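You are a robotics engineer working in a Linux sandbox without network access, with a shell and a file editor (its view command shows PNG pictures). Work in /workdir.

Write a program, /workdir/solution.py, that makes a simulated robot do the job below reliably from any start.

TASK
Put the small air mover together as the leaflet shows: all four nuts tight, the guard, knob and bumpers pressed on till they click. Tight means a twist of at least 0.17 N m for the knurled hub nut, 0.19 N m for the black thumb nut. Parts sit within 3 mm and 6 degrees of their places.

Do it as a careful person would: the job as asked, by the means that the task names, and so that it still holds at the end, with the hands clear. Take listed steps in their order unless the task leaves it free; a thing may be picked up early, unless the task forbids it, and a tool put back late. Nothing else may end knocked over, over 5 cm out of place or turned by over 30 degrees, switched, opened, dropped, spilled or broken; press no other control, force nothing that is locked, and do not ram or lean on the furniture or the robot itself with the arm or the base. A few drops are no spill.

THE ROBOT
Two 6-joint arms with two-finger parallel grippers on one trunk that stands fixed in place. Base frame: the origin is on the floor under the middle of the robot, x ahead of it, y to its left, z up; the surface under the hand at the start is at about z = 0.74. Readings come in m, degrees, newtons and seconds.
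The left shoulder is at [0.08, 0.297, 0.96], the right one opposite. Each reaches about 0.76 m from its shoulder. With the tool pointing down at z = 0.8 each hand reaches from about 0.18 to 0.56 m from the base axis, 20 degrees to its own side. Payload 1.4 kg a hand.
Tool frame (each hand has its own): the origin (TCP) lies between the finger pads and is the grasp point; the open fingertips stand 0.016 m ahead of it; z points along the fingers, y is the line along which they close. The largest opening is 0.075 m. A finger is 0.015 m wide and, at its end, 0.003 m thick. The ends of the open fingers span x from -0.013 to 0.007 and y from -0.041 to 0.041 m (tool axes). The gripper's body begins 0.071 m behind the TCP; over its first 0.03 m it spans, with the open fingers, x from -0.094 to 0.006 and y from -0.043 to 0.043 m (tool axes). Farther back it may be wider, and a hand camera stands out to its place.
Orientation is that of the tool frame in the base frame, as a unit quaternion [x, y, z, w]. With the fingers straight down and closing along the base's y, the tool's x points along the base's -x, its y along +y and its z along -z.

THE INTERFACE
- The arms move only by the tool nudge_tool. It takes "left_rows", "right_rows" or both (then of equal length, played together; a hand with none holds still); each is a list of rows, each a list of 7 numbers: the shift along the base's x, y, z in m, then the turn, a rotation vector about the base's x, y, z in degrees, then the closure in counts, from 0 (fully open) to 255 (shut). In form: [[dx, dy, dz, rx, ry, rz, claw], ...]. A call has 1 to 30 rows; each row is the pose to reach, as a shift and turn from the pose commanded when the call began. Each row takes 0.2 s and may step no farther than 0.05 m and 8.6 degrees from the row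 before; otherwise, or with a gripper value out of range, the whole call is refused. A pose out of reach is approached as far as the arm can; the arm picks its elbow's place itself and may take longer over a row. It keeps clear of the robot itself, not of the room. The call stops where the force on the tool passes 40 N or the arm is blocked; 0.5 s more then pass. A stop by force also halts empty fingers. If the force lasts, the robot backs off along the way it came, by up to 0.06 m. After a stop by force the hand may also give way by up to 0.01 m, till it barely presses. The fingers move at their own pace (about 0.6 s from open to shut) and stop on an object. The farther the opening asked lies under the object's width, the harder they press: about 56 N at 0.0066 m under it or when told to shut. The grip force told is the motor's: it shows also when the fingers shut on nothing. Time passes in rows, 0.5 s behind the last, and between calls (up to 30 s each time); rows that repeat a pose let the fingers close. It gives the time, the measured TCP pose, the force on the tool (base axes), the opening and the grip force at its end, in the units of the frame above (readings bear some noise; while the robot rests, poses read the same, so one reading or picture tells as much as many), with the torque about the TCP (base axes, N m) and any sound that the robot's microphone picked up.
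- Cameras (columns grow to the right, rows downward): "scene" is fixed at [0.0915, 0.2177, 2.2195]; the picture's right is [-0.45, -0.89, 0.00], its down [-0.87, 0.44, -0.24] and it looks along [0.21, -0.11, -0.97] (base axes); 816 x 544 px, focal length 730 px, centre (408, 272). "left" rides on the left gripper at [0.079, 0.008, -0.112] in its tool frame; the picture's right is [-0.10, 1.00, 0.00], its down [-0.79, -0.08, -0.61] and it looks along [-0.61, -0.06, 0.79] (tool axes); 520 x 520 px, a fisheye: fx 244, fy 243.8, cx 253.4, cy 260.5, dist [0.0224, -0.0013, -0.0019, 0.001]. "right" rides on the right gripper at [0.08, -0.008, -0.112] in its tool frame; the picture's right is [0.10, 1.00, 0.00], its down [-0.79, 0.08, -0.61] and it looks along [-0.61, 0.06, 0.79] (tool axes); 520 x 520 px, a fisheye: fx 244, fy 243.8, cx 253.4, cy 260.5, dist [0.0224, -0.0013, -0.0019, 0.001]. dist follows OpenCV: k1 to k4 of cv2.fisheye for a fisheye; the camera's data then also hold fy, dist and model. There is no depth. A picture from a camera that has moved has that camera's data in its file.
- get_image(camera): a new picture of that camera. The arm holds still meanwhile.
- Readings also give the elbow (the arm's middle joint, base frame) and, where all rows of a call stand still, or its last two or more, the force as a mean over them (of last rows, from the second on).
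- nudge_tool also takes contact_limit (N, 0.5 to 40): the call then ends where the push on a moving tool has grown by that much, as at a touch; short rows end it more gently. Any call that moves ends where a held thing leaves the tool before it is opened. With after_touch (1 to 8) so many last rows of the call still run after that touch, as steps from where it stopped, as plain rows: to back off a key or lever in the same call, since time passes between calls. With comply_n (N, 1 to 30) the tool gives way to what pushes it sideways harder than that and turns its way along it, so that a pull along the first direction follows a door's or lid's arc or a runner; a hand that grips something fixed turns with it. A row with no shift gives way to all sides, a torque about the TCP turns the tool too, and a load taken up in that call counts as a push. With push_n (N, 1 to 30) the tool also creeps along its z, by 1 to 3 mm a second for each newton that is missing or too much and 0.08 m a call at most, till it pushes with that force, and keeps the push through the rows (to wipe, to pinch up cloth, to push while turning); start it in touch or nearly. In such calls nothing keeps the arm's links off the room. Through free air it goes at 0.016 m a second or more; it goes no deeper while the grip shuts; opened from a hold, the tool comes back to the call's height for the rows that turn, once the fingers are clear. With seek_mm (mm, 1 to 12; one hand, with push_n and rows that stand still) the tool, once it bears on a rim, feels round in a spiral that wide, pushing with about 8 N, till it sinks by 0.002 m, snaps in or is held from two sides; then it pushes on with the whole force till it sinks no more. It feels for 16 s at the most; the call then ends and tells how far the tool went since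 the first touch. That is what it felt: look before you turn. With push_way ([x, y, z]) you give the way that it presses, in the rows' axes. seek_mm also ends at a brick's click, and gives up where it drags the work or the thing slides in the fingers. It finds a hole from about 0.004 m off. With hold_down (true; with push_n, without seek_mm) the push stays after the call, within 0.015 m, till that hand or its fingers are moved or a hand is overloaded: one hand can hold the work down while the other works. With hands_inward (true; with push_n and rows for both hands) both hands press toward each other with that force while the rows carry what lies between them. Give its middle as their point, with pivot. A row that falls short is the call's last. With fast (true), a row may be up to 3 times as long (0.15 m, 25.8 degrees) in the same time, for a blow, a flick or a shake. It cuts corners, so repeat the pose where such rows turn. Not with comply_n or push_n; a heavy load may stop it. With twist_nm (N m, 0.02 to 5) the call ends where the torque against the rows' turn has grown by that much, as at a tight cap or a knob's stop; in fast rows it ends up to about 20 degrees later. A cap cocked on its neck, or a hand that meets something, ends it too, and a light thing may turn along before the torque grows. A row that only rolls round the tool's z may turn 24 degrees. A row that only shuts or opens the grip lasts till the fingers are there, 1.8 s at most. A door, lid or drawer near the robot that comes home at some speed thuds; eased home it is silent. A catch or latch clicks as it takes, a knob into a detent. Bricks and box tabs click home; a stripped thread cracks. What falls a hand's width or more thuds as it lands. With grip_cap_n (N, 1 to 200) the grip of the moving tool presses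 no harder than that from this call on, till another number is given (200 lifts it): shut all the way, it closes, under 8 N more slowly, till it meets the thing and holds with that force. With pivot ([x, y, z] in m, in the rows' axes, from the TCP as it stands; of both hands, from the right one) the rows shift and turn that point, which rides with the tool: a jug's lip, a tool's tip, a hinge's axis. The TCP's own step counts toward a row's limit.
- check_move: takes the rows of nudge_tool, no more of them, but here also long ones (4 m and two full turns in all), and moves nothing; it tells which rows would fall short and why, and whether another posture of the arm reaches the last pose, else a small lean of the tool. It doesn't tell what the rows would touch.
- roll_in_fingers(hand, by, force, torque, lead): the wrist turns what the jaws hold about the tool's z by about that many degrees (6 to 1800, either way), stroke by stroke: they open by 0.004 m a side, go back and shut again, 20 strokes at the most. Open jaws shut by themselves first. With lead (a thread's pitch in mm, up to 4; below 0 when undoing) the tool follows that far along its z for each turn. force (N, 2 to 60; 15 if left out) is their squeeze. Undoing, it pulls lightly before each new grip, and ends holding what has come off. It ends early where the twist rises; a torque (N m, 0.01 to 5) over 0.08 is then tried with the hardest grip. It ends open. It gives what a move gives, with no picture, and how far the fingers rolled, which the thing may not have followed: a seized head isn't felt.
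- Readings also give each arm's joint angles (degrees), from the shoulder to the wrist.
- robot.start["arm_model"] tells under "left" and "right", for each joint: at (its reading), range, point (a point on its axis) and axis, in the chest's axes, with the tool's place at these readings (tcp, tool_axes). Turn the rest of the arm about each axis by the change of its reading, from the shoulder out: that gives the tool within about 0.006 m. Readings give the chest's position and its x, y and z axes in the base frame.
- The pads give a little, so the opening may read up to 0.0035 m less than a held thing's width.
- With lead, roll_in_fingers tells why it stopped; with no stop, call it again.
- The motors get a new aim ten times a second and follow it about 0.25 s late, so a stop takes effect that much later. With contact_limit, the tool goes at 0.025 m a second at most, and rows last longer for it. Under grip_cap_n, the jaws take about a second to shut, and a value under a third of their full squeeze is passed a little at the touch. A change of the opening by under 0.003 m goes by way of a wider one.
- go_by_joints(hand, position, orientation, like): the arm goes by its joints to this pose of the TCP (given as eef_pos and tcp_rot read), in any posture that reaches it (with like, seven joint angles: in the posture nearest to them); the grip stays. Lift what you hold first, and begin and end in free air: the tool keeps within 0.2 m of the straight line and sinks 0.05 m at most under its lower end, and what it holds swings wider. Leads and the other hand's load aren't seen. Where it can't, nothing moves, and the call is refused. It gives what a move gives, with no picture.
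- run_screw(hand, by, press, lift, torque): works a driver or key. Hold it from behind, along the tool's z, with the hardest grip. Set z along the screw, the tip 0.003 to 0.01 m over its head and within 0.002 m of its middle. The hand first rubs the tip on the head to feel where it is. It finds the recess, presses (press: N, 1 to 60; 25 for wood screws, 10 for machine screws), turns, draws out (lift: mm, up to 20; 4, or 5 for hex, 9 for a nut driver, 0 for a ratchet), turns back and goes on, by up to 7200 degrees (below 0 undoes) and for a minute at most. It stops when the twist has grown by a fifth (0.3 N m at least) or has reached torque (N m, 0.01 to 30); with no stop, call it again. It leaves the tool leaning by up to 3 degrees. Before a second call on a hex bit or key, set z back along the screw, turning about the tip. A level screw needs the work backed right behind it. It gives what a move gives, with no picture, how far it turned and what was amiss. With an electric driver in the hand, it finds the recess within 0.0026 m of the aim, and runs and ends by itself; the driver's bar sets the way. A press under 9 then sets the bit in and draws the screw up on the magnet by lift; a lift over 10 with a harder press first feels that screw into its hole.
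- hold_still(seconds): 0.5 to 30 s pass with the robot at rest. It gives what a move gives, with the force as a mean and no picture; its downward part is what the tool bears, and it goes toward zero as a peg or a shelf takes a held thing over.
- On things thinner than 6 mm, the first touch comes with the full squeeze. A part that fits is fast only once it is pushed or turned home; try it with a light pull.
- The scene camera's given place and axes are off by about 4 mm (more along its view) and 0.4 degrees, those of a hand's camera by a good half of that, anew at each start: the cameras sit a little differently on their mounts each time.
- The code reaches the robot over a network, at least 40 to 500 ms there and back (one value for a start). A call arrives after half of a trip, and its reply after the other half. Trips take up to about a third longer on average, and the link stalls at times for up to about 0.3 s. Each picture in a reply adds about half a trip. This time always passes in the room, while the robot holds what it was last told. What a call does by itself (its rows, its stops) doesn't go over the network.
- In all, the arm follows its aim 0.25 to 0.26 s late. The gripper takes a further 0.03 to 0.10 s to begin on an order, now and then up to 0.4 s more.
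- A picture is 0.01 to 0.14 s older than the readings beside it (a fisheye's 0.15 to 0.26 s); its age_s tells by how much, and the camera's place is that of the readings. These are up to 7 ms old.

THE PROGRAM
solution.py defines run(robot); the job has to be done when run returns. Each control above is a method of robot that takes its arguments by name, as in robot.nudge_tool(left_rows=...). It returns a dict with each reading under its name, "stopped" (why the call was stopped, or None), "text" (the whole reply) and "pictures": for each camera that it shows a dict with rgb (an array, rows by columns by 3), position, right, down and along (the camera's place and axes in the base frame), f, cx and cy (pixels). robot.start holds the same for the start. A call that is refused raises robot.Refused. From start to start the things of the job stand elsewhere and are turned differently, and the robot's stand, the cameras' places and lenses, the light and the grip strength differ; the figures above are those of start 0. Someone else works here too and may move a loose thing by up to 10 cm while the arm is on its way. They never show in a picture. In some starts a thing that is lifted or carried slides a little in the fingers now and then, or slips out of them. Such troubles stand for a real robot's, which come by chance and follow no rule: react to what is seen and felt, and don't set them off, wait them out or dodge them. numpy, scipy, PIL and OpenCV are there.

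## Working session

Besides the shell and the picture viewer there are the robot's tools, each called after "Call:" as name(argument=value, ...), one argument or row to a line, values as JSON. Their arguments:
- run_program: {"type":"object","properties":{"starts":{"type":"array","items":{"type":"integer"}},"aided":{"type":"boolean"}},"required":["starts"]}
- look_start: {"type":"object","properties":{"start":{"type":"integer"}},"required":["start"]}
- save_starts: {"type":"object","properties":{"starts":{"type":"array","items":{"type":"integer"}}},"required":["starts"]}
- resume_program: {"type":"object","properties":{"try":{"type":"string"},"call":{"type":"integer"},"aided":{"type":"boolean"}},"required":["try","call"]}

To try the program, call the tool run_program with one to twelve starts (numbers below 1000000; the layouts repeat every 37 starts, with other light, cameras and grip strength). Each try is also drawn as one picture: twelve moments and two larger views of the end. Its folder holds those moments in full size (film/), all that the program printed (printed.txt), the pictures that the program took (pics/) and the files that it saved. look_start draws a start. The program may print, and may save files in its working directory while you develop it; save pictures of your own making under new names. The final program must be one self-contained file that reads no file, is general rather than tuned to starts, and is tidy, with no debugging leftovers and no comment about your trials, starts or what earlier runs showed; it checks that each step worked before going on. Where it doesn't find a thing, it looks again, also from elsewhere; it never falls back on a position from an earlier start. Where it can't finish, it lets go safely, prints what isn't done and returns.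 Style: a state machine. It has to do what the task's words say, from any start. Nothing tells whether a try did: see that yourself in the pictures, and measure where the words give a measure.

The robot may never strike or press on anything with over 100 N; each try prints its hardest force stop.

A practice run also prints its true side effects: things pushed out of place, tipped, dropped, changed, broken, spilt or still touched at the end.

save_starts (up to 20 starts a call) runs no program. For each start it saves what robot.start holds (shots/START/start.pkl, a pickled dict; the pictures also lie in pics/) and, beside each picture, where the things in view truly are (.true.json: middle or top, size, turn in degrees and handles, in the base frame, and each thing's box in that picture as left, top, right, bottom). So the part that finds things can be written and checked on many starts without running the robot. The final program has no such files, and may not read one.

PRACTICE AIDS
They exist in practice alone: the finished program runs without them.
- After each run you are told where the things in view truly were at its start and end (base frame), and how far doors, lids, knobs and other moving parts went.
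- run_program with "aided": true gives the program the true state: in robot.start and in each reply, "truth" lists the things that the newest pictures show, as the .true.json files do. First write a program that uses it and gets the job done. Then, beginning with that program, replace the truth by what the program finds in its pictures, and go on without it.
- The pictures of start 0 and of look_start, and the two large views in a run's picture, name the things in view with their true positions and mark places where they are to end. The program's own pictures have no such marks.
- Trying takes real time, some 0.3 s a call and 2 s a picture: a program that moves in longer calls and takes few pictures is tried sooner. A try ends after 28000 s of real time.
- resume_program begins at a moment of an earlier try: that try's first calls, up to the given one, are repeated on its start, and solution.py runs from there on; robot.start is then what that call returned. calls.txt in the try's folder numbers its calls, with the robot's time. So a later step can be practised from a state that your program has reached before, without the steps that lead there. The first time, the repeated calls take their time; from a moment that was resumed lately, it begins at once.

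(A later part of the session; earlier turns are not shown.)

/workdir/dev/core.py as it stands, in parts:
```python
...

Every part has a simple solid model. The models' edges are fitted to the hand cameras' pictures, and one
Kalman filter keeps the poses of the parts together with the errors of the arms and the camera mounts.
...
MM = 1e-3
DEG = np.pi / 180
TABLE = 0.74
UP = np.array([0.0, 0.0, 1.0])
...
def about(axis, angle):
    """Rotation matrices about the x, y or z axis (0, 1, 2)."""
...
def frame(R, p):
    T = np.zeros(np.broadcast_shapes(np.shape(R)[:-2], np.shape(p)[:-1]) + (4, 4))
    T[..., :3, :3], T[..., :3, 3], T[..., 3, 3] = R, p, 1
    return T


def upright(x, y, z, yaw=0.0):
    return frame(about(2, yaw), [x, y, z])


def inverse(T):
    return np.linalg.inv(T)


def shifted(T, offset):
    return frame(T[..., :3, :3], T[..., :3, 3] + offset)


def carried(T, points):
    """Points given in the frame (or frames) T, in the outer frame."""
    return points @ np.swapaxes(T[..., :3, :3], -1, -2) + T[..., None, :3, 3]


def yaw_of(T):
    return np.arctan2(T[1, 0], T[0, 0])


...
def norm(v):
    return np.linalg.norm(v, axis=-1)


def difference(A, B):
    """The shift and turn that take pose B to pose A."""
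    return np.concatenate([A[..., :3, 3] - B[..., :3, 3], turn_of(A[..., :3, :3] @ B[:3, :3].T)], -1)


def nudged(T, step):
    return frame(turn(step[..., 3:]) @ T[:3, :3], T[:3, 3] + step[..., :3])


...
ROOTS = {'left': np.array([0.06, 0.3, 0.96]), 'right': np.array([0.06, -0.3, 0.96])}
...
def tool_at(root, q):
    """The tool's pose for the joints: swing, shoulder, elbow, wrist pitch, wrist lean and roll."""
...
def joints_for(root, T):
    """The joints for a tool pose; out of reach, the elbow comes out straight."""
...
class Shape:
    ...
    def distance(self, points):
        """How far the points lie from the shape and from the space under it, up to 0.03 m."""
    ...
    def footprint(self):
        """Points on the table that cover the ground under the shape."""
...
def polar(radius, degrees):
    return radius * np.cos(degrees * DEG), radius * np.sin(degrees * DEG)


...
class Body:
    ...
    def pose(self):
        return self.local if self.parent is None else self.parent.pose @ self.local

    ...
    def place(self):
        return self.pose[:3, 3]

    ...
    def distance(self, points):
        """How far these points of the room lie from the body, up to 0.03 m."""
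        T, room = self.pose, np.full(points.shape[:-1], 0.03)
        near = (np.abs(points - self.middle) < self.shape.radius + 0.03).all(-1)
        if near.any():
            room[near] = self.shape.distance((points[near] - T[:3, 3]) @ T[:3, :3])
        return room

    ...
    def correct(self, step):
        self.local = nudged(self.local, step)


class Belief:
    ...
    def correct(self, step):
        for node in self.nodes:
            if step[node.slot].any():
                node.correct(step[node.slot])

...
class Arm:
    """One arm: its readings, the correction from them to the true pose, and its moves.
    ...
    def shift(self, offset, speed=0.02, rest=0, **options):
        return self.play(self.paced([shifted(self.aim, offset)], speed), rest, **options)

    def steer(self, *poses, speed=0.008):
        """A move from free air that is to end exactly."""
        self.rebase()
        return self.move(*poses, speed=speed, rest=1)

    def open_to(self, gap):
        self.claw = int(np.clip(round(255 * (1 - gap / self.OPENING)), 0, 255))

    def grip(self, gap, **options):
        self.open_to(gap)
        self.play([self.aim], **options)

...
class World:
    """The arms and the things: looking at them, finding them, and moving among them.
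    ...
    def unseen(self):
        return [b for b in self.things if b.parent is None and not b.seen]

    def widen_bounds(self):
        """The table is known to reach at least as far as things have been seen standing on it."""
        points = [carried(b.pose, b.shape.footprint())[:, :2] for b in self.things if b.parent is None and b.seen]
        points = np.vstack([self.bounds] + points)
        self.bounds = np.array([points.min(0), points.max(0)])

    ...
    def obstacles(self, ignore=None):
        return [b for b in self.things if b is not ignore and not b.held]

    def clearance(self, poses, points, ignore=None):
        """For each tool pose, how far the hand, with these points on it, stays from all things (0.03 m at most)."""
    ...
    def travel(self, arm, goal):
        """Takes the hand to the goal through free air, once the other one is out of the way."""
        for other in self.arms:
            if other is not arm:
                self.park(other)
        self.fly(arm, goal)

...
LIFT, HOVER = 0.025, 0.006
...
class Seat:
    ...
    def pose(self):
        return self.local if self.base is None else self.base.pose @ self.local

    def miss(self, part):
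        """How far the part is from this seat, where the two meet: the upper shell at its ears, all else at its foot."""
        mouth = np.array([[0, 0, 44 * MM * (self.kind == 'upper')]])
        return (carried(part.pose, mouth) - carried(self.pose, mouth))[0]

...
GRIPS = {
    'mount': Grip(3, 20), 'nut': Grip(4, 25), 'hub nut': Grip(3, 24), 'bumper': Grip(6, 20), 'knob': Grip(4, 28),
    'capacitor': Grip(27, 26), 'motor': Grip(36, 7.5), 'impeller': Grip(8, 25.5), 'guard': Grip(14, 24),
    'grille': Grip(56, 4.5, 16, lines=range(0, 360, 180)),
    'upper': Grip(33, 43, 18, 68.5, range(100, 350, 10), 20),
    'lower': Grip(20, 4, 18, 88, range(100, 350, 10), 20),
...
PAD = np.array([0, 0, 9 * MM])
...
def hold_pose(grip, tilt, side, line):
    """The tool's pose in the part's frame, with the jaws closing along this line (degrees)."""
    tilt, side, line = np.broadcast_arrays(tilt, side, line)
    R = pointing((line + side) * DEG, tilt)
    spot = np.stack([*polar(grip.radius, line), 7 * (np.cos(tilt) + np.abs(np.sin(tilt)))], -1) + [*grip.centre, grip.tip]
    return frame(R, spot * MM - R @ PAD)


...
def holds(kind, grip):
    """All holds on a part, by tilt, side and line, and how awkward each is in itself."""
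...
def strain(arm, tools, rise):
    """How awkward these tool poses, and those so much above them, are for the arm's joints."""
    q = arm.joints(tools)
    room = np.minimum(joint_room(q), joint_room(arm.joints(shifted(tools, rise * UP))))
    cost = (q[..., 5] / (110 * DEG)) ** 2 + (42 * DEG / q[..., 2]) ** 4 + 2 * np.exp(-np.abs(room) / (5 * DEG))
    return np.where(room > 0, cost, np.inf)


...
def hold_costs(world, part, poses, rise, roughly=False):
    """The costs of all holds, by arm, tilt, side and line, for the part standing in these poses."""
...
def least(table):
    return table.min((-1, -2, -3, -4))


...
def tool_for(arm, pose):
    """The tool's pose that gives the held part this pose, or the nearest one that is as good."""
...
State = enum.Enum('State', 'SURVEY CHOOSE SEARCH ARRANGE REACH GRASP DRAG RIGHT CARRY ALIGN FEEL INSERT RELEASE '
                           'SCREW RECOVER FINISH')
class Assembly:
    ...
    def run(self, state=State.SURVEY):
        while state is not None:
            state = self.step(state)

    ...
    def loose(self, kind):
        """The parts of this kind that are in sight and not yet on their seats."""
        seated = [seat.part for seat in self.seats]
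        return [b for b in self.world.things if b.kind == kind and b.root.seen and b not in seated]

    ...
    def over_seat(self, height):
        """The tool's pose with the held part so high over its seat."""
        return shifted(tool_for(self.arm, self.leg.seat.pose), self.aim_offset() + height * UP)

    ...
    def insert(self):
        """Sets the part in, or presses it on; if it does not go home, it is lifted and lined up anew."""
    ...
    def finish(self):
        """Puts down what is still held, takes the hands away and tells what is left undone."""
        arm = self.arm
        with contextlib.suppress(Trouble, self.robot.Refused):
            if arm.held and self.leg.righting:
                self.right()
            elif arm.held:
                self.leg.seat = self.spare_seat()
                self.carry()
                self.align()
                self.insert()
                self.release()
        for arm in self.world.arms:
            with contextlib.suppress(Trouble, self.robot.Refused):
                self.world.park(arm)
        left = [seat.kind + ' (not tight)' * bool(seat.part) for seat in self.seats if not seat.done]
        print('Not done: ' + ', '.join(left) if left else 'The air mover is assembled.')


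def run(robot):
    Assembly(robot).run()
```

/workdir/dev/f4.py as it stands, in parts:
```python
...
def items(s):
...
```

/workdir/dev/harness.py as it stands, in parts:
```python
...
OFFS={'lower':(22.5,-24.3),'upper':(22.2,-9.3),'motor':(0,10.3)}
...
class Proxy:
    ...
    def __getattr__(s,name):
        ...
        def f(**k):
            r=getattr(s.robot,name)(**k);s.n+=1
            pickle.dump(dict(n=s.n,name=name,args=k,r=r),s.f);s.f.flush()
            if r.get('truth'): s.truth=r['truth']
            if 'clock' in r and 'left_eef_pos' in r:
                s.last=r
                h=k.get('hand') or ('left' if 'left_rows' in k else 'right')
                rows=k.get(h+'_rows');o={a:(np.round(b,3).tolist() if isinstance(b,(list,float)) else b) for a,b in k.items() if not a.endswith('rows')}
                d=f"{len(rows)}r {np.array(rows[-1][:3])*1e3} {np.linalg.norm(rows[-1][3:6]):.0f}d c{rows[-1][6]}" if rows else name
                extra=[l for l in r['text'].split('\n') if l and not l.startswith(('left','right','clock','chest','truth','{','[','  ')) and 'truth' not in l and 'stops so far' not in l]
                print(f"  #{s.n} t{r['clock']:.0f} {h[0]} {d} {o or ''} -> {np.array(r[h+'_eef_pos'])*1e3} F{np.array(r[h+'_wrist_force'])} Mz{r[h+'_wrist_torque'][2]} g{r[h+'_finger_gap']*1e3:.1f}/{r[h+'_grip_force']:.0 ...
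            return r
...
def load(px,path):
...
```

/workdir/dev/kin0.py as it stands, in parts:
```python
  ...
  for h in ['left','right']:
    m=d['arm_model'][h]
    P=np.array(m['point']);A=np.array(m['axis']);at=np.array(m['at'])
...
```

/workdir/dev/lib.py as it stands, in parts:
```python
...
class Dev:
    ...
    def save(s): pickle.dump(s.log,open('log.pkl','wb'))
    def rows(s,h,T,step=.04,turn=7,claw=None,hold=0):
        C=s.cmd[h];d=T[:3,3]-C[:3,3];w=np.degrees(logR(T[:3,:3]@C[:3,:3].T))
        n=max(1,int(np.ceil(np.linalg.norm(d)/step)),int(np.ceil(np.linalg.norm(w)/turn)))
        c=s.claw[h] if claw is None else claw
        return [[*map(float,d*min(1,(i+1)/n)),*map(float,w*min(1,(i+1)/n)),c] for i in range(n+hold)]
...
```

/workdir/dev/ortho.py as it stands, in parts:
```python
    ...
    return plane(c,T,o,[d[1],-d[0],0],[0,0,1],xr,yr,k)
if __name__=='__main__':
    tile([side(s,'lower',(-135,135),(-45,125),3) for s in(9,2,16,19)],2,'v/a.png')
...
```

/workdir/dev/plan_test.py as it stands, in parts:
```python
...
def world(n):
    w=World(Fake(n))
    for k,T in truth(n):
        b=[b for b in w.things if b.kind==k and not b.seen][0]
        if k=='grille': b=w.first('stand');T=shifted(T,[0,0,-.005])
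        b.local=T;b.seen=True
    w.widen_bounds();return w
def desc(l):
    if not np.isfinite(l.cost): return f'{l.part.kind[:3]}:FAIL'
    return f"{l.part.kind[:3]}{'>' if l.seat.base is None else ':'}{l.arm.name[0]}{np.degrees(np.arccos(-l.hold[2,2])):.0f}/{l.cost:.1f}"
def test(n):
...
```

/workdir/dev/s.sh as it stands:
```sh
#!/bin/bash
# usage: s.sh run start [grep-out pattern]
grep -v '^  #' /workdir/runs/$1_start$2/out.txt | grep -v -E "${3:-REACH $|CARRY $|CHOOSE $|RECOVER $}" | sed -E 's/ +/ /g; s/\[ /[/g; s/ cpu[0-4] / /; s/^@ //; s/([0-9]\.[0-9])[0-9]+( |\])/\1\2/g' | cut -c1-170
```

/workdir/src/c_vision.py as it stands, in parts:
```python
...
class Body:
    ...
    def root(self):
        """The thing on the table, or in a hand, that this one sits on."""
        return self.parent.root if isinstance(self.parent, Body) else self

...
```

```bash
cd /workdir/dev; ls -d ../runs/*/snap | sed 's/.*runs.//; s/.snap//' | tr '\n' ' '; echo; ls ../runs/*/log.pkl | wc -l; cat build.py; grep -h "grille" ../runs/025_*/out.txt ../runs/022_*/out.txt | grep "CHOOSE grille" | cut -c1-150
```

```text
008_start1 009_start1 010_start1 011_start1 012_start1 013_start1 015_start0 015_start1 015_start10 015_start12 015_start14 015_start2 015_start3 015_start4 015_start5 015_start7 015_start8 015_start9 017_start0 017_start1 017_start10 017_start12 017_start13 017_start15 017_start18 017_start19 017_start2 017_start3 017_start6 017_start8 018_start0 018_start11 018_start13 018_start14 018_start16 018_start17 018_start3 018_start4 018_start5 018_start6 018_start7 018_start9 019_start13 019_start14 019_start16 019_start38 019_start39 019_start45 019_start47 019_start5 019_start55 019_start56 019_start6 019_start9 020_start20 020_start21 020_start22 020_start23 020_start24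 020_start25 020_start26 020_start27 020_start28 020_start29 020_start30 020_start31 021_start26 022_start37 022_start40 022_start41 022_start44 022_start48 022_start49 022_start52 022_start54 022_start58 022_start61 022_start63 022_start64 023_start52 024_start80 024_start81 024_start82 024_start83 024_start84 024_start85 024_start86 024_start87 025_start112 025_start113 025_start116 025_start117 025_start119 025_start120 025_start121 025_start124 025_start125 025_start127 025_start129 025_start130 
30
import glob
src=''.join(open(f).read() for f in sorted(glob.glob('/workdir/src/[a-z]_*.py')))
open('/workdir/dev/core.py','w').write(src.rstrip()+'\n')
@ 301-301 t522+0 cpu0 grille CHOOSE grille r10 cost 0.6 from [ 0.53 -0.43] to seat dyaw -179
@ 400-400 t801+0 cpu0 grille CHOOSE grille r30 cost 3.7 from [ 0.63 -0.44] to seat dyaw -153
@ 304-304 t630+0 cpu0 grille CHOOSE grille r10 cost 0.7 from [ 0.53 -0.38] to seat dyaw -180
@ 292-292 t522+0 cpu0 grille CHOOSE grille r38 cost 9.1 from [ 0.68 -0.38] to seat dyaw -140
@ 450-450 t733+0 cpu0 grille CHOOSE grille r38 cost 6.8 from [ 0.63 -0.49] to seat dyaw -135
@ 281-281 t588+0 cpu0 grille CHOOSE grille r30 cost 3.5 from [ 0.63 -0.38] to seat dyaw -151
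@ 370-370 t635+0 cpu0 grille CHOOSE grille r45 cost 12.6 from [ 0.68 -0.44] to seat dyaw 101
@ 465-465 t758+0 cpu0 grille CHOOSE grille r45 cost 19.5 from [ 0.68 -0.44] to seat dyaw 101
@ 306-306 t539+0 cpu0 grille CHOOSE grille r38 cost 7.6 from [ 0.63 -0.49] to seat dyaw -121
@ 310-310 t548+0 cpu0 grille CHOOSE grille r38 cost 7.5 from [ 0.63 -0.49] to seat dyaw -121
@ 310-310 t650+0 cpu0 grille CHOOSE grille r20 cost 2.8 from [ 0.58 -0.49] to seat dyaw -150
@ 362-362 t705+0 cpu0 grille CHOOSE grille r20 cost 1.1 from [ 0.59 -0.38] to seat dyaw -146
@ 297-297 t551+0 cpu0 grille CHOOSE grille r45 cost 12.4 from [ 0.68 -0.48] to seat dyaw -134
@ 364-364 t638+0 cpu0 grille CHOOSE grille r59 cost 32.6 from [ 0.68 -0.34] to seat dyaw -136
@ 316-316 t659+0 cpu0 grille CHOOSE grille r20 cost 1.1 from [ 0.57 -0.34] to seat dyaw -165
@ 340-340 t656+0 cpu0 grille CHOOSE grille r30 cost 3.2 from [ 0.58 -0.49] to seat dyaw -119
@ 252-252 t519+0 cpu0 grille CHOOSE grille r10 cost 0.5 from [ 0.53 -0.43] to seat dyaw -165
@ 317-317 t608+0 cpu0 grille CHOOSE grille r20 cost 1.7 from [ 0.58 -0.44] to seat dyaw -169
@ 277-277 t510+0 cpu0 grille CHOOSE grille r20 cost 1.0 from [ 0.53 -0.44] to seat dyaw -146
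@ 333-333 t625+0 cpu0 grille CHOOSE grille r52 cost 21.6 from [ 0.68 -0.53] to seat dyaw -126
@ 284-284 t596+0 cpu0 grille CHOOSE grille r30 cost 3.2 from [ 0.63 -0.33] to seat dyaw -147
@ 278-278 t542+0 cpu0 grille CHOOSE grille r30 cost 3.7 from [ 0.63 -0.44] to seat dyaw -145
@ 352-352 t601+0 cpu0 grille CHOOSE grille r52 cost 20.7 from [ 0.68 -0.54] to seat dyaw -126
@ 325-325 t576+0 cpu0 grille CHOOSE grille r30 cost 3.3 from [ 0.57 -0.54] to seat dyaw -154
```

```bash
cd /workdir/dev; export OMP_NUM_THREADS=1 OPENBLAS_NUM_THREADS=1; cat > /tmp/q2.py <<'E'
import sys;sys.path.insert(0,'/workdir/dev')
from harness import *
from core import *
import glob
s=pickle.load(open('/workdir/shots/3/start.pkl','rb'))
m=s['arm_model']['right']
for j in (m['joints'] if 'joints' in m else m): print(j)
T=frame(Rotation.from_quat(s['right_tcp_rot']).as_matrix(),s['right_eef_pos']);print(np.degrees(joints_for(ROOTS['right'],T)),s['right_joint angles'])
class F: start=s
E=[]
for d in sorted(glob.glob('/workdir/runs/02[025]_*/snap')):
    f=sorted(glob.glob(d+'/*.pkl'))
    try:
        A,st=load(F,f[-1]);E+=[a.errors[:12] for a in A.world.arms]
        B,st=load(F,f[0]);print(d[14:-5],len(B.world.unseen()),B.world.bounds.ravel(),end=' | ')
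    except Exception as e: print(d,'ERR',repr(e)[:80])
E=np.array(E);E[:,:9]/=DEG;E[:,9:]/=MM
print();print(E.mean(0),E.std(0));np.save('arm_errors.npy',E)
E
python /tmp/q2.py | cut -c1-2500; grep -h "STOP" ../runs/02[025]_*/out.txt | grep -v "torque grew" | sed -E 's/.*STOP //' | cut -c1-150 | sed -E 's/[0-9.]+/N/g' | sort | uniq -c | sort -rn | head
```

```text
at
range
point
axis
slides
tcp
tool_axes
[ 27.95  11.03  82.72  85.73   0.25 -27.5 ] [28.0, 11.1, 0.0, 82.6, 85.8, 89.7, 27.5]
020_start20 0 [ 0.27 -0.53  0.7   0.45] | 020_start21 0 [ 0.33 -0.61  0.69  0.45] | 020_start22 0 [ 0.27 -0.72  0.64  0.35] | 020_start23 0 [ 0.34 -0.65  0.72  0.43] | 020_start24 0 [ 0.39 -0.51  0.77  0.49] | 020_start25 0 [ 0.23 -0.6   0.63  0.42] | 020_start26 0 [ 0.37 -0.71  0.87  0.32] | 020_start27 1 [ 0.28 -0.67  0.63  0.32] | 020_start28 0 [ 0.21 -0.5   0.67  0.54] | 020_start29 0 [ 0.27 -0.43  0.69  0.57] | 020_start30 0 [ 0.31 -0.49  0.72  0.44] | 020_start31 0 [ 0.28 -0.55  0.71  0.42] | 022_start37 0 [ 0.28 -0.47  0.74  0.5 ] | 022_start40 0 [ 0.27 -0.62  0.82  0.31] | 022_start41 0 [ 0.23 -0.62  0.79  0.49] | 022_start44 0 [ 0.28 -0.49  0.66  0.48] | 022_start48 0 [ 0.23 -0.61  0.77  0.42] | 022_start49 0 [ 0.36 -0.64  0.82  0.33] | 022_start52 0 [ 0.3  -0.52  0.74  0.54] | 022_start54 0 [ 0.32 -0.45  0.72  0.58] | 022_start58 0 [ 0.26 -0.61  0.69  0.45] | 022_start61 0 [ 0.39 -0.51  0.77  0.49] | 022_start63 0 [ 0.37 -0.72  0.87  0.31] | 022_start64 0 [ 0.28 -0.67  0.62  0.4 ] | 025_start112 0 [ 0.22 -0.6   0.61  0.36] | 025_start113 0 [ 0.32 -0.52  0.75  0.42] | 025_start116 1 [ 0.24 -0.51  0.6   0.54] | 025_start117 0 [ 0.37 -0.54  0.72  0.52] | 025_start119 0 [ 0.33 -0.57  0.77  0.44] | 025_start120 0 [ 0.33 -0.51  0.75  0.57] | 025_start121 0 [ 0.38 -0.62  0.79  0.46]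 | 025_start124 0 [ 0.35 -0.58  0.7   0.36] | 025_start125 0 [ 0.24 -0.63  0.8   0.4 ] | 025_start127 0 [ 0.28 -0.49  0.78  0.47] | 025_start129 0 [ 0.36 -0.62  0.78  0.38] | 025_start130 0 [ 0.38 -0.47  0.75  0.57] | 
[ 0.01 -0.03  0.11 -0.22 -0.14 -0.02  0.18  0.47  0.35 -0.82  0.76  1.37] [0.34 0.39 0.42 1.92 1.42 2.43 0.18 0.19 0.3  7.82 4.69 1.85]
      5 stopped in row N (right hand): the held thing left the tool; the commanded pose is now the measured one stopped in row N (right hand): the held thing 
      2 stopped in row N (right hand): the held thing left the tool; the commanded pose is now the measured one stopped in row N (right hand): the held thin
      2 stopped in row N (left hand): the held thing left the tool; the commanded pose is now the measured one stopped in row N (left hand): the held thing 
      2 stopped in row N (left hand): the force on the tool passed its limit at N N (the readings are from after the stop); the commanded pose is now the mea
      1 stopped in row N (left hand): the held thing left the tool; the commanded pose is now the measured one stopped in row N (left hand): the held thing le
```

```bash
cd /workdir/dev; export OMP_NUM_THREADS=1 OPENBLAS_NUM_THREADS=1; python -c "
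import pickle
s=pickle.load(open('/workdir/shots/3/start.pkl','rb'))
for h in ('left','right'): print(s['arm_model'][h]['range'])"; grep -B3 -A3 "passed its limit" ../runs/02[025]_*/out.txt | cut -c1-230; ./s.sh 025 121 | grep -i "grille" | cut -c1-140; ./s.sh 025 117 | grep -i "grille" | cut -c1-140;./s.sh 025 130 | grep -i "grille" | cut -c1-140
```

```text
[[-148.0, 173.0], [-88.0, 118.0], [0.0, 0.0], [2.0, 175.0], [-88.0, 88.0], [2.0, 178.0], [-118.0, 118.0]]
[[-148.0, 173.0], [-88.0, 118.0], [0.0, 0.0], [2.0, 175.0], [-88.0, 88.0], [2.0, 178.0], [-118.0, 118.0]]
../runs/020_start21/out.txt-  #26 t65 l 11r [226.81 -24.94 -67.83] 51d c180.0  -> [379.1  23.8 842.6] F[-13.4   0.1  28.2] Mz-0.26 g22.1/0  
../runs/020_start21/out.txt-  #27 look l fin0.84/37 low0.80/611
../runs/020_start21/out.txt-@ 25-27 t57+7 cpu1 mount REACH 
../runs/020_start21/out.txt:  #28 t67 l 12r [ 48.83   5.18 -64.95] 12d c180.0  -> [376.6  22.2 844. ] F[-4.   1.5 12.1] Mz-0.06 g22.7/0 STOP stopped in row 4 (left hand): the force on the tool passed its limit at 47 N (the reading
../runs/020_start21/out.txt-mount, grasp: the fingers met something
../runs/020_start21/out.txt-@ 27-28 t65+2 cpu0 mount GRASP BAD gap 22.7
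../runs/020_start21/out.txt-  #29 t68 l 1r [0. 0. 0.] 0d c180.0  -> [376.1  22.  844.2] F[-5.3  2.9 11.3] Mz-0.05 g22.7/0  
--
../runs/022_start41/out.txt-@ 52-54 t121+6 cpu1 mount REACH 
../runs/022_start41/out.txt-  #55 t130 l 6r [  1.42   4.12 -32.2 ] 2d c139.0  -> [377.1 287.5 759.1] F[-0.6 -1.   2.5] Mz0.01 g33.7/0  
../runs/022_start41/out.txt-  #56 look l fin0.63/38 low0.79/315 mou0.80/50 mou0.65/18
../runs/022_start41/out.txt:  #57 t132 l 1r [0. 0. 0.] 0d c231.0 {'grip_cap_n': 200} -> [377.3 287.1 758.9] F[-2.2  0.9  2.6] Mz0.01 g17.9/50 STOP stopped in row 1 (left hand): the force on the tool passed its limit at 40 N (the r
../runs/022_start41/out.txt-  #58 t134 l 4r [-0.7   0.05 26.61] 0d c231.0  -> [377.3 287.8 782.4] F[ 0.3 -0.5 -2.4] Mz0.01 g17.9/50  
../runs/022_start41/out.txt-@ 54-58 t127+7 cpu1 mount GRASP gap 17.9
../runs/022_start41/out.txt-  #59 t137 l 12r [  15.83 -266.87   30.11] 30d c231.0  -> [391.4  19.6 815.2] F[0.1 0.  0.8] Mz-0.04 g17.9/50  
370-370 t635+0 grille CHOOSE grille r45 cost 12.6 from [0.6 -0.4] to seat dyaw 101
372-376 t640+5 grille GRASP gap 3.8
377-380 t650+3 grille ALIGN miss [-0.1 0.6 40.7] skew [0.5 0.3] m0.68/73
380-383 t654+5 grille INSERT miss [-2.7 6.5 41.6] skew [1.6 -0.6] m0.68/73
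383-388 t658+5 grille ALIGN miss [0.2 1.8 42.1] skew [0.5 0.1] m0.72/52
388-391 t663+5 grille INSERT miss [-2.2 4.6 40.2] skew [1.2 -0.8] m0.72/52
391-396 t668+5 grille ALIGN miss [1.0 -1.3 41. ] skew [0.3 0.0] m0.75/48
396-399 t673+5 grille INSERT miss [-2.2 1.1 40.9 ] skew [0.8 -1.2] m0.75/48
399-404 t678+5 grille ALIGN miss [-0.6 -0.8 41.7 ] skew [0.2 0.0] m0.70/45
grille, insert: the part does not go home on its seat
404-405 t683+3 grille INSERT BAD miss [0.4 1.9 33.4 ] skew [0.5 -0.7] m0.70/45
408-413 t690+6 grille ALIGN miss [0.0 3.7 41.7] skew [0.6 0.2] m0.74/41
413-416 t696+5 grille INSERT miss [-3.9 5.8 41.4] skew [1.3 -1.3] m0.74/41
416-419 t701+3 grille ALIGN miss [-0.7 -3.0 41.1] skew [0.6 -0.1] m0.74/37
419-422 t704+5 grille INSERT miss [-0.5 0.3 40.4] skew [0.8 -0.2] m0.74/37
422-427 t709+5 grille ALIGN miss [0.7 1.9 41.6] skew [0.7 0.0] m0.76/39
427-430 t714+5 grille INSERT miss [-1.5 5.1 40.8] skew [0.9 -0.8] m0.76/39
430-433 t720+3 grille ALIGN miss [0.9 -0.7 42.2] skew [0.3 0. ] m0.77/41
grille, insert: the part does not go home on its seat
433-434 t723+2 grille INSERT BAD miss [0.7 1.1 33.2] skew [0.5 -0.3] m0.77/41
437-442 t733+3 grille ALIGN miss [0.4 1.4 21.7] skew [0.6 0.0] m0.65/36
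442-449 t736+8 grille INSERT miss [7.8 -0.1 16.1 ] skew [2.1 0.7] m0.62/29
449-458 t744+6 grille ALIGN miss [2.4 -0.3 23.5] skew [0.1 0.0] m0.72/40
458-461 t751+4 grille INSERT miss [-0.4 0.1 -0.7] skew [0.3 0. ] m0.76/35
461-465 t754+4 grille RELEASE miss [-0.5 0. 0. ] skew [0.1 -0.5] m0.72/75 TRUE [-115.4 339.1 5. ] yaw 79 tilt 0
465-465 t758+0 grille CHOOSE grille r45 cost 19.5 from [0.6 -0.4] to seat dyaw 101
467-472 t760+6 grille GRASP gap 3.8
473-476 t771+3 grille ALIGN miss [0.0 1. 42.1] skew [0.4 -0.1 ] m0.76/70
476-480 t774+6 grille INSERT miss [0.5 -1.2 -0.1] skew [0.8 -0.1] m0.64/34
480-484 t781+5 grille RELEASE miss [0.3 -1.3 0. ] skew [0.4 0.2] m0.68/40 TRUE [125.6 53.9 7. ] yaw -180 tilt 0
292-292 t522+0 grille CHOOSE grille r38 cost 9.1 from [0.6 -0.3] to seat dyaw -140
294-299 t527+6 grille GRASP gap 3.6
300-311 t536+12 cpu6 grille ALIGN miss [-1.8 0.2 40.9] skew [0.7 0.0] m0.68/78
311-315 t548+6 grille INSERT miss [0.0 -0.0 -1.2] skew [0.1 -0.5] m0.67/26
315-319 t554+5 grille RELEASE miss [0.0 -0.2 0. ] skew [0.1 -0.3] m0.75/74 TRUE [124.9 54.2 7. ] yaw -0 tilt 0
364-364 t638+0 grille CHOOSE grille r59 cost 32.6 from [0.6 -0.3] to seat dyaw -136
366-370 t644+5 grille GRASP gap 4.2
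371-378 t653+7 grille ALIGN miss [-0.5 -0.5 38.5] skew [0.0 -0.0] m0.69/76
378-382 t660+6 grille INSERT miss [0.7 0.8 2.3] skew [0.3 0.0] m0.84/26
382-386 t666+5 grille RELEASE miss [0.8 0.6 0. ] skew [0.2 -0.5] m0.72/39 TRUE [125.1 54.9 7. ] yaw 0 tilt 0
```

```bash
cd /workdir/dev; export OMP_NUM_THREADS=1 OPENBLAS_NUM_THREADS=1; cat > dry.py <<'E'
"""Kinematic dry run of the real state machine: perfect sight, random arm errors, slides and pushes."""
import sys,glob,io,contextlib as cl
from harness import *
from core import *
START=pickle.load(open('/workdir/shots/3/start.pkl','rb'))
ERR=np.load('/workdir/dev/arm_errors.npy')
LOW=np.array([-148,-88,20,-88,-88,-118])*DEG;HIGH=np.array([148,118,175,88,88,118])*DEG
def layouts():
    if os.path.exists('/workdir/dev/layouts.pkl'): return pickle.load(open('/workdir/dev/layouts.pkl','rb'))
    class F: start=START
    out={}
    for d in sorted(glob.glob('/workdir/runs/0*/snap')):
        n=int(d.split('start')[1][:-5])%37;f=sorted(glob.glob(d+'/*.pkl'))
        try: B,st=load(F,f[0])
        except Exception: continue
        if not hasattr(B,'world') or int(f[0][-8:-4])>80 or B.world.unseen(): continue
        out[n]=[(b.kind,upright(*b.place[:2],TABLE,yaw_of(b.pose))) for b in B.world.things if b.parent is None]
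    extra={33:"lower .576 -.02 -92,mount .398 .338 0,mount .515 .25 0,mount .62 .132 0,motor .499 -.215 -69,impeller .713 -.253 0,capacitor .527 -.359 0,stand .685 -.385 -90,upper .676 .284 -97,hub_nut .397 -.153 0,guard .602 -.521 0,knob .519 .359 41,nut .44 .298 0,nut .505 .494 0,nut .53 .183 0,bumper .488 .294 0,bumper .438 .248 0,bumper .428 .05 0",
     35:"lower .404 -.045 -93,mount .311 .375 0,mount .222 .041 0,mount .32 .332 0,motor .281 -.273 152,impeller .456 -.266 0,capacitor .268 -.543 0,stand .535 -.435 -90,upper .52 .389 129,hub_nut .287 -.413 0,guard .389 -.426 0,knob .287 .225 26,nut .453 .193 0,nut .274 .119 0,nut .245 -.088 0,bumper .323 .143 0,bumper .37 .25 0,bumper .25 .3 0",
     32:"lower .451 .027 -90,mount .356 .301 0,mount .361 .254 0,mount .719 .092 0,motor .401 -.168 -84,impeller .637 -.193 0,capacitor .297 -.105 0,stand .585 -.335 -90,upper .506 .342 3,hub_nut .285 .02 0,guard .437 -.368 0,knob .459 .198 46,nut .301 .083 0,nut .301 .228 0,nut .317 .178 0,bumper .382 .601 0,bumper .3 .4 0,bumper .33 .5 0",
     34:"lower .548 -.039 -171,mount .366 .135 0,mount .46 .182 0,mount .45 .313 0,motor .337 -.296 27,impeller .527 -.284 0,capacitor .326 -.502 0,stand .585 -.435 -90,upper .646 .239 89,hub_nut .374 -.069 0,guard .458 -.482 0,knob .365 .035 81,nut .325 .377 0,nut .303 -.155 0,nut .306 .005 0,bumper .39 .087 0,bumper .35 .25 0,bumper .45 .42 0",
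     36:"lower .442 -.043 -89,mount .258 .345 0,mount .314 .313 0,mount .349 .112 0,motor .349 -.249 74,impeller .598 -.266 0,capacitor .409 -.535 0,stand .535 -.385 -90,upper .481 .265 175,hub_nut .236 -.269 0,guard .394 -.399 0,knob .282 .401 -86,nut .265 .043 0,nut .4 .489 0,nut .285 .208 0,bumper .371 .421 0,bumper .25 .13 0,bumper .26 -.1 0"}
    for n,t in extra.items():
        out[n]=[]
        for e in t.split(','):
            k,x,y,a=e.split();k=k.replace('_',' ');R=about(2,float(a)*DEG)
            out[n].append((k,frame(R,np.array([float(x),float(y),TABLE])-R@np.r_[OFFS.get(k,(0,0)),0]*1e-3)))
    pickle.dump(out,open('/workdir/dev/layouts.pkl','wb'));return out
class Fake:
    class Refused(Exception): pass
    def __init__(s):
        s.start=START;s.state={k:v for k,v in START.items() if k!='pictures'};s.n=0;s.rows=0
        s.cmd={h:frame(Rotation.from_quat(START[h+'_tcp_rot']).as_matrix(),START[h+'_eef_pos']) for h in ROOTS};s.width={h:0 for h in ROOTS}
    def nudge_tool(s,left_rows=None,right_rows=None,fast=False,twist_nm=None,**k):
        h='left' if left_rows else 'right';rows=np.array(left_rows or right_rows);s.n+=1;s.rows+=len(rows);A=s.A;stop=None
        if not np.isfinite(rows).all(): raise s.Refused('nan')
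        P=[s.cmd[h]]+[nudged(s.cmd[h],r[:6]*np.repeat([1,DEG],3)) for r in rows]
        for a,b in zip(P,P[1:]):
            d=difference(b,a)
            if norm(d[:3])>.05*(1+2*fast) or norm(d[3:])>8.6*DEG*(1+2*fast): raise s.Refused('step too long')
        T=P[-1]
        for p in P[1:]:
            q=joints_for(ROOTS[h],p);c=tool_at(ROOTS[h],np.clip(q,LOW,HIGH));d=difference(c,p)
            if norm(d[:3])>.008 or norm(d[3:])>3*DEG: stop='short';T=c;print('   SHORT',np.degrees(q));break
        s.cmd[h]=T;T=tool_at(ROOTS[h],np.clip(joints_for(ROOTS[h],T)-[a for a in A.world.arms if a.name==h][0].next_lead,LOW,HIGH))
        gap=.075*(1-rows[-1,6]/255)
        if A.state==State.GRASP and gap<A.leg.grip.width*MM: s.width[h]=(A.leg.grip.width-.7)*MM
        if A.state==State.SCREW and gap==0: s.width[h]=(A.seat.part.grip.width-1)*MM
        if gap>s.width[h]: s.width[h]=0
        if twist_nm: stop='torque';A.seat.turned=2000
        s.state=dict(s.state,**{h+'_tcp_rot':Rotation.from_matrix(T[:3,:3]).as_quat(),h+'_eef_pos':T[:3,3],h+'_finger_gap':max(gap,s.width[h]),'text':'','stopped':stop})
        return s.state
def look(w,arm,*a,**k):
    for b in w.things:
        b.match,b.shown=.8,50
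        if b.parent is None and b.place[0]>0: b.seen=True
def patch():
    World.look=look;World.judge_posture=lambda *a:None;Arm.LAG=np.zeros(6);Arm.next_lead=0
class Dry(Assembly):
    fail=.25;slide=.15;push=.04;verbose=False
    def setup(s,L,rng,jitter):
        w=s.world;s.rng=rng;s.robot.A=s;s.trace=[]
        for a in w.arms:
            e=ERR[rng.integers(len(ERR))].copy();e[:9]*=DEG;e[9:]*=MM;a.correct(np.r_[e,np.zeros(6)])
        for k,T in L:
            b=[b for b in w.things if b.kind==k and not b.seen][0];b.local=T;b.seen=True
        w.widen_bounds();s.box=w.bounds.copy()
        for _ in range(jitter):
            b=rng.choice([b for b in w.things if b.parent is None and b.kind!='stand']);s.shove(b,180)
    def shove(s,b,spin=0):
        w,rng=s.world,s.rng
        for _ in range(30):
            T=shifted(b.pose,[*polar(rng.uniform(.03,.1),rng.uniform(0,360)),0])@upright(0,0,0,rng.uniform(-spin,spin)*DEG);pts=carried(T,b.shape.footprint())
            if (pts[:,:2]>s.box[0]).all() and (pts[:,:2]<s.box[1]).all() and min(o.distance(pts).min() for o in w.things if o.root is not b)>.015 and min(norm(T[:2,3]-r[:2]) for r in ROOTS.values())<.69:
                b.local=T;return
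    def jolt(s,mm,deg):
        p=s.arm.held;r=s.rng
        if p is None: return
        deg*=min(1,p.shape.radius/.045)**1.5
        M=frame(about(1,r.normal()*deg*DEG),PAD+r.normal(size=3)*[mm*MM,0,mm*MM])@frame(np.eye(3),-PAD);p.local=M@p.local
    def survey(s): return State.CHOOSE
    def has_entered(s):
        if s.rng.random()>s.fail: return True
        s.jolt(.3,2);return False
    def press_home(s,c):
        s.arm.steer(s.over_seat(0));return s.has_entered()
    def set_home(s):
        s.arm.shift(-s.leg.seat.miss(s.arm.held)[2]*UP,.006,1);return True
    def step(s,state):
        s.state=state;before=sum(s.troubles.values())
        if state==State.REACH and s.rng.random()<s.push and s.leg.part.parent is None:
            l=s.leg;s.arm=l.arm;l.arm.open_to(l.grip.opening)
            with cl.suppress(Trouble): s.world.travel(l.arm,shifted(l.part.pose@l.hold,(l.overlap+.02)*UP))
            s.shove(l.part,20);return State.CHOOSE
        if state==State.CARRY and s.rng.random()<s.push/4 and s.leg.seat.base: s.shove(s.shell,20)
        if state==State.RELEASE and s.leg.seat.base:
            p=s.arm.held;p.local=inverse(s.arm.pose)@tool_for(s.arm,s.leg.seat.pose)@p.local
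        new=super().step(state)
        if state==State.GRASP: s.jolt(*((2,6) if s.rng.random()<s.slide else (.7,1.5)))
        if new==State.REACH:
            l=s.leg;s.trace.append(f"{l.part.kind[:3]}{'>' if l.seat.base is None else ':'}{l.arm.name[0]}{np.degrees(np.arccos(-l.hold[2,2])):.0f}/{l.cost:.1f}")
        if s.verbose: print(state.name,s.seat.kind,s.trace[-1:] if new==State.REACH else '',np.degrees(joints_for(s.arm.root,s.arm.read)).round())
        return new
def make(n,seed,jitter=0):
    patch();A=Dry(Fake());A.setup(layouts()[n],np.random.default_rng([n,seed]),jitter);return A
def trial(a):
    n,seed,jitter=a;t0=time.process_time();f=io.StringIO()
    with cl.redirect_stdout(f):
        A=make(n,seed,jitter)
        try: A.run()
        except Exception: traceback.print_exc(file=f)
    c=collections.Counter(f.getvalue().strip().split('\n'));ok='The air mover is assembled.' in c
    print('OK  ' if ok else 'FAIL',a,f'cpu{time.process_time()-t0:.0f}','HELD' if A.arm.held else '','; '.join(f'{k} x{v}' for k,v in c.items() if 'assembled' not in k and 'go home' not in k),flush=True)
if __name__=='__main__':
    seeds=range(int(sys.argv[1]),int(sys.argv[2]));jitter=int(sys.argv[3]);L=[int(a) for a in sys.argv[4:]] or sorted(layouts())
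    for seed in seeds:
        for n in L: trial((n,seed,jitter))
E
python -c "
from dry import *
print(sorted(layouts()))"; timeout 280 python dry.py 0 2 0 33 | cut -c1-400 & timeout 280 python dry.py 0 2 0 35 | cut -c1-400; wait
```

```text
[0, 1, 2, 3, 4, 5, 6, 7, 8, 9, 10, 11, 12, 13, 14, 15, 16, 17, 18, 19, 20, 21, 22, 23, 24, 25, 26, 27, 28, 29, 30, 31, 32, 33, 34, 35, 36]
OK   (35, 0, 0) cpu8  
OK   (35, 1, 0) cpu8  
OK   (33, 0, 0) cpu9  
OK   (33, 1, 0) cpu8  
```

```bash
cd /workdir/dev; export OMP_NUM_THREADS=1 OPENBLAS_NUM_THREADS=1; timeout 420 python dry.py 0 1 0 > /tmp/d0.txt 2>&1 & timeout 420 python dry.py 1 2 8 > /tmp/d1.txt 2>&1; wait; cat /tmp/d0.txt /tmp/d1.txt | grep -c ^OK; cat /tmp/d0.txt /tmp/d1.txt | grep -v 'cpu[0-9]*  $' | cut -c1-400
```

```text
67
FAIL (5, 0, 0) cpu6  bumper, choose: no hand can take the part to its seat x9;    SHORT [-24.71  51.17  29.69  93.4  -18.84 -59.92] x1;    SHORT [-24.71  53.09  24.78  90.99 -18.84 -59.92] x1;    SHORT [-24.71  58.    13.76  94.11 -18.84 -59.92] x1;    SHORT [-24.71  60.56  13.76  91.67 -18.84 -59.92] x1;    SHORT [-24.71  63.12  13.76  91.69 -18.84 -59.92] x1;    SHORT [-24.71  65.66  13.76  91.7
OK   (6, 0, 0) cpu6     SHORT [-47.29  65.54  14.83  81.72  -0.54  -1.69] x1; upper, carry: the left arm was stopped on its way x1;    SHORT [-47.29  68.28  13.76  85.22  -0.54  -1.69] x1
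FAIL (24, 0, 0) cpu3  hub nut, choose: no hand can take the part to its seat x9;    SHORT [30.99 41.88 13.76 83.76 -1.9  -2.62] x1;    SHORT [30.99 44.54 13.76 87.34 -1.9  -2.62] x1; Not done: hub nut, knob, capacitor, grille, upper, nut, nut, nut, bumper, bumper, bumper, guard x1
FAIL (32, 0, 0) cpu3  mount, choose: no hand can take the part to its seat x9;    SHORT [-33.55  40.49  51.83  91.94  -0.03  -1.13] x1;    SHORT [-33.55  41.82  46.04  92.45  -0.03  -1.13] x1;    SHORT [-33.55  43.98  38.66  93.22  -0.03  -1.13] x1;    SHORT [-33.55  45.02  35.58  90.04  -0.03  -1.13] x1; Not done: mount, motor, impeller, hub nut, knob, capacitor, grille, upper, nut, nut, nut, bum
FAIL (2, 1, 8) cpu11 HELD bumper, carry: this hold serves neither at the seat nor on the table x5; bumper, recover: this hold serves neither at the seat nor on the table x4; Not done: bumper, bumper, guard x1
FAIL (4, 1, 8) cpu8  bumper, choose: no hand can take the part to its seat x9;    SHORT [-37.63  56.63  13.76  98.5   -2.84 -16.93] x1;    SHORT [-37.63  59.2   13.76  91.67  -2.84 -16.93] x1;    SHORT [-37.63  61.76  13.76  91.68  -2.84 -16.93] x1;    SHORT [-37.63  64.31  13.76  91.69  -2.84 -16.93] x1;    SHORT [-37.63  66.85  13.76  91.7   -2.84 -16.93] x1;    SHORT [-37.63  69.38  13.76  91.7
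FAIL (24, 1, 8) cpu5  hub nut, choose: no hand can take the part to its seat x9;    SHORT [29.88 66.59 13.76 90.74  0.17 -5.96] x1;    SHORT [29.88 69.12 13.76 91.71  0.17 -5.96] x1;    SHORT [29.88 71.64 13.76 91.72  0.17 -5.96] x1;    SHORT [29.88 74.15 13.76 91.73  0.17 -5.96] x1;    SHORT [29.88 76.66 13.76 91.73  0.17 -5.96] x1;    SHORT [29.88 79.16 13.76 91.74  0.17 -5.96] x1;    SHORT [29.
FAIL (32, 1, 8) cpu4  mount, choose: no hand can take the part to its seat x9;    SHORT [-39.5   44.9   38.73  90.87  -1.42  -1.96] x1;    SHORT [-39.5   45.88  35.74  90.    -1.42  -1.96] x1;    SHORT [-39.5   47.12  32.24  90.26  -1.42  -1.96] x1;    SHORT [-39.5   48.8   27.85  90.71  -1.42  -1.96] x1; Not done: mount, motor, impeller, hub nut, knob, capacitor, grille, upper, nut, nut, nut, bum
```

```bash
cd /workdir/dev; export OMP_NUM_THREADS=1 OPENBLAS_NUM_THREADS=1; cat > dry2.py <<'E'
from dry import *
def until(a,text=None):
    A=make(*a);st=State.SURVEY
    while st is not None:
        f=io.StringIO()
        with cl.redirect_stdout(f): new=A.step(st)
        t=f.getvalue()
        if t and 'go home' not in t and (text is None or text in t): print(a,t.strip()[-200:],' '.join(A.trace));return A
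        st=new
def why(A):
    w=A.world;look(w,None)
    for p in A.loose(A.seat.kind):
        tools,own=holds(p.kind,p.grip);T=p.pose@tools
        print(p.kind,p.place,[round(norm(p.place[:2]-a.root[:2]),3) for a in w.arms],'bounds',w.bounds.ravel(),'shell',A.shell.place,np.degrees(yaw_of(A.shell.pose)))
        for a in w.arms:
            s=strain(a,T,LIFT);ok=np.isfinite(s)&np.isfinite(own)
            print('  ',a.name,'feasible by tilt',np.isfinite(s).sum((1,2)),'own',np.isfinite(own).sum((1,2)),'best clearance',w.clearance(T[ok],p.grip.outline,p).max()*1e3 if ok.any() else None)
            if ok.any():
                k=w.clearance(T[ok],p.grip.outline,p).argmax();pts=carried(T[ok][k],p.grip.outline)
                print('     ',[(b.kind,round(b.distance(pts).min()*1e3,1)) for b in w.obstacles(p) if b.distance(pts).min()<.005],'low',(pts[:,2].min()-TABLE)*1e3)
        print('   take',least(hold_costs(w,p,p.pose,LIFT)),'put',least(hold_costs(w,p,A.seat.pose,A.seat.depth+LIFT)))
if __name__=='__main__':
    for a in sys.argv[1:]: why(until(tuple(map(int,a.split(',')))))
E
python dry2.py 5,0,0 24,0,0 32,0,0 4,1,8 24,1,8 32,1,8 | cut -c1-420
```

```text
(5, 0, 0) bumper, choose: no hand can take the part to its seat nut>r38/6.5 mou:l20/3.8 mou:l10/3.0 mou:l20/3.8 mou:l20/4.0 mot:r10/0.6 imp:r10/1.4 hub:r10/1.4 kno:l10/2.3 cap:r0/0.8 gri:r10/0.7 upp:l20/0.9 nut:r10/1.0 nut:l30/3.7 nut:l0/1.5 bum:r30/5.7 bum:l20/3.3
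bumper [0.8  0.11 0.74] [np.float64(0.769), np.float64(0.85)] bounds [ 0.24 -0.51  0.81  0.54] shell [0.47 0.02 0.74] -101.15073974021257
   left feasible by tilt [0 0 0 0 0 0 0 0] own [36 36 36 36 36 36 36 36] best clearance None
   right feasible by tilt [0 0 0 0 0 0 0 0] own [36 36 36 36 36 36 36 36] best clearance None
   take inf put 2.063800012944139
(24, 0, 0) hub nut, choose: no hand can take the part to its seat cap>r0/3.3 mou>r10/5.0 low>r30/1.8 mou:r20/3.8 mou:l20/3.7 mou:l30/6.1 mot:r10/0.6 imp:r30/4.6
hub nut [ 0.76 -0.39  0.74] [np.float64(0.987), np.float64(0.708)] bounds [ 0.39 -0.51  0.77  0.49] shell [ 0.48 -0.05  0.74] -28.61825489594815
   left feasible by tilt [0 0 0 0 0 0 0 0] own [36 36 36 36 36 36 36 36] best clearance None
   right feasible by tilt [0 0 0 0 0 0 0 4] own [36 36 36 36 36 36 36 36] best clearance -1.42316847364133
      [] low -9.42316847364133
   take inf put 1.6831470626575522
(32, 0, 0) mount, choose: no hand can take the part to its seat hub>r0/4.5 nut>l0/4.6 low>l20/0.9 mou:l10/3.1 mou:l0/3.2
mount [0.72 0.09 0.74] [np.float64(0.691), np.float64(0.767)] bounds [ 0.27 -0.42  0.73  0.61] shell [0.4  0.05 0.74] -75.00000000000001
   left feasible by tilt [0 0 0 0 0 0 0 4] own [36 36 36 36 36 36 36 36] best clearance -1.42316847364133
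      [] low -9.42316847364133
   right feasible by tilt [0 0 0 0 0 0 0 0] own [36 36 36 36 36 36 36 36] best clearance None
   take inf put 2.6501332935782873
(4, 1, 8) bumper, choose: no hand can take the part to its seat low>r20/0.7 mou:l10/3.1 mou:l0/2.9 mou:l0/3.6 mot:r10/0.3 imp:r20/1.8 hub:r10/1.2 kno:r0/2.2 cap:r10/0.7 gri:r20/2.2 upp:l20/1.9 nut>l52/12.3 nut:r10/1.2 nut:l20/1.6 nut:l10/1.1 bum:r30/4.9 bum:l10/2.7
bumper [ 0.78 -0.22  0.74] [np.float64(0.89), np.float64(0.724)] bounds [ 0.23 -0.62  0.79  0.49] shell [ 0.46 -0.04  0.74] -63.469199402889735
   left feasible by tilt [0 0 0 0 0 0 0 0] own [36 36 36 36 36 36 36 36] best clearance None
   right feasible by tilt [0 0 0 0 0 0 0 0] own [36 36 36 36 36 36 36 36] best clearance None
   take inf put 2.1642493957488944
(24, 1, 8) hub nut, choose: no hand can take the part to its seat cap>r0/3.3 mou>l10/4.9 low>r30/1.7 low>r30/2.1 mou:l20/4.0 mou:l20/3.8 mou:l30/6.3 mot:r10/0.5 imp>r38/6.7 imp:r10/1.2
hub nut [ 0.76 -0.39  0.74] [np.float64(0.987), np.float64(0.708)] bounds [ 0.39 -0.51  0.77  0.49] shell [ 0.48 -0.05  0.74] -28.618254895948198
   left feasible by tilt [0 0 0 0 0 0 0 0] own [36 36 36 36 36 36 36 36] best clearance None
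   right feasible by tilt [0 0 0 0 0 0 0 4] own [36 36 36 36 36 36 36 36] best clearance -1.42316847364133
      [] low -9.42316847364133
   take inf put 1.7143111832042168
(32, 1, 8) mount, choose: no hand can take the part to its seat cap>r0/3.4 hub>l0/4.5 low>l30/1.5 mou:l20/3.7 mou:l10/3.0
mount [0.72 0.09 0.74] [np.float64(0.691), np.float64(0.767)] bounds [ 0.27 -0.42  0.73  0.61] shell [ 0.41 -0.01  0.74] -76.40733177367485
   left feasible by tilt [0 0 0 0 0 0 0 2] own [36 36 36 36 36 36 36 36] best clearance -1.42316847364133
      [] low -9.42316847364133
   right feasible by tilt [0 0 0 0 0 0 0 0] own [36 36 36 36 36 36 36 36] best clearance None
   take inf put 2.6032768135153805
```

```bash
cd /workdir/dev; export OMP_NUM_THREADS=1 OPENBLAS_NUM_THREADS=1; cat > /tmp/q3.py <<'E'
import sys;sys.path.insert(0,'/workdir/dev')
from dry import *
g=GRIPS['mount'];r=ROOTS['left']
for t in (30,38,45,49,52,55,59):
    out=[]
    for d in (.6,.63,.66,.68,.69,.70,.71,.72,.73):
        T=upright(r[0]+d,r[1],TABLE)@hold_pose(g,t*DEG,90,270)
        out.append('%.2f:%s'%(d,np.degrees(joints_for(r,np.array([T,shifted(T,LIFT*UP)]))[:,2]).round().astype(int)))
    print(t,'low %.1f'%((carried(T,g.outline)[:,2].min()-TABLE)*1e3),*out)
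E
python /tmp/q3.py; grep -h "CHOOSE" ../runs/020_start24/out.txt ../runs/022_start61/out.txt ../runs/022_start41/out.txt ../runs/025_start116/out.txt| grep -E "[rl](45|52|59)" | cut -c1-130
```

```text
30 low 3.0 0.60:[47 46] 0.63:[14 14] 0.66:[14 14] 0.68:[14 14] 0.69:[14 14] 0.70:[14 14] 0.71:[14 14] 0.72:[14 14] 0.73:[14 14]
38 low 3.0 0.60:[67 66] 0.63:[49 48] 0.66:[14 14] 0.68:[14 14] 0.69:[14 14] 0.70:[14 14] 0.71:[14 14] 0.72:[14 14] 0.73:[14 14]
45 low 3.0 0.60:[79 79] 0.63:[65 65] 0.66:[47 46] 0.68:[22 20] 0.69:[14 14] 0.70:[14 14] 0.71:[14 14] 0.72:[14 14] 0.73:[14 14]
49 low 3.0 0.60:[85 85] 0.63:[72 72] 0.66:[56 56] 0.68:[42 42] 0.69:[30 30] 0.70:[14 14] 0.71:[14 14] 0.72:[14 14] 0.73:[14 14]
52 low 3.0 0.60:[88 88] 0.63:[76 77] 0.66:[62 62] 0.68:[50 50] 0.69:[42 42] 0.70:[30 31] 0.71:[14 14] 0.72:[14 14] 0.73:[14 14]
55 low 1.2 0.60:[91 92] 0.63:[80 81] 0.66:[67 67] 0.68:[56 56] 0.69:[49 50] 0.70:[41 42] 0.71:[29 30] 0.72:[14 14] 0.73:[14 14]
59 low -9.4 0.60:[95 96] 0.63:[85 85] 0.66:[72 73] 0.68:[62 63] 0.69:[57 57] 0.70:[50 51] 0.71:[42 43] 0.72:[31 33] 0.73:[14 14]
@ 216-216 t387+0 cpu1 hub nut CHOOSE hub nut r52 cost 14.3 from [ 0.76 -0.39] to [ 0.56 -0.34] dyaw 0
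@ 343-343 t703+0 cpu2 nut CHOOSE nut l45 cost 12.7 from [0.58 0.01] to [ 0.31 -0.16] dyaw -0
```

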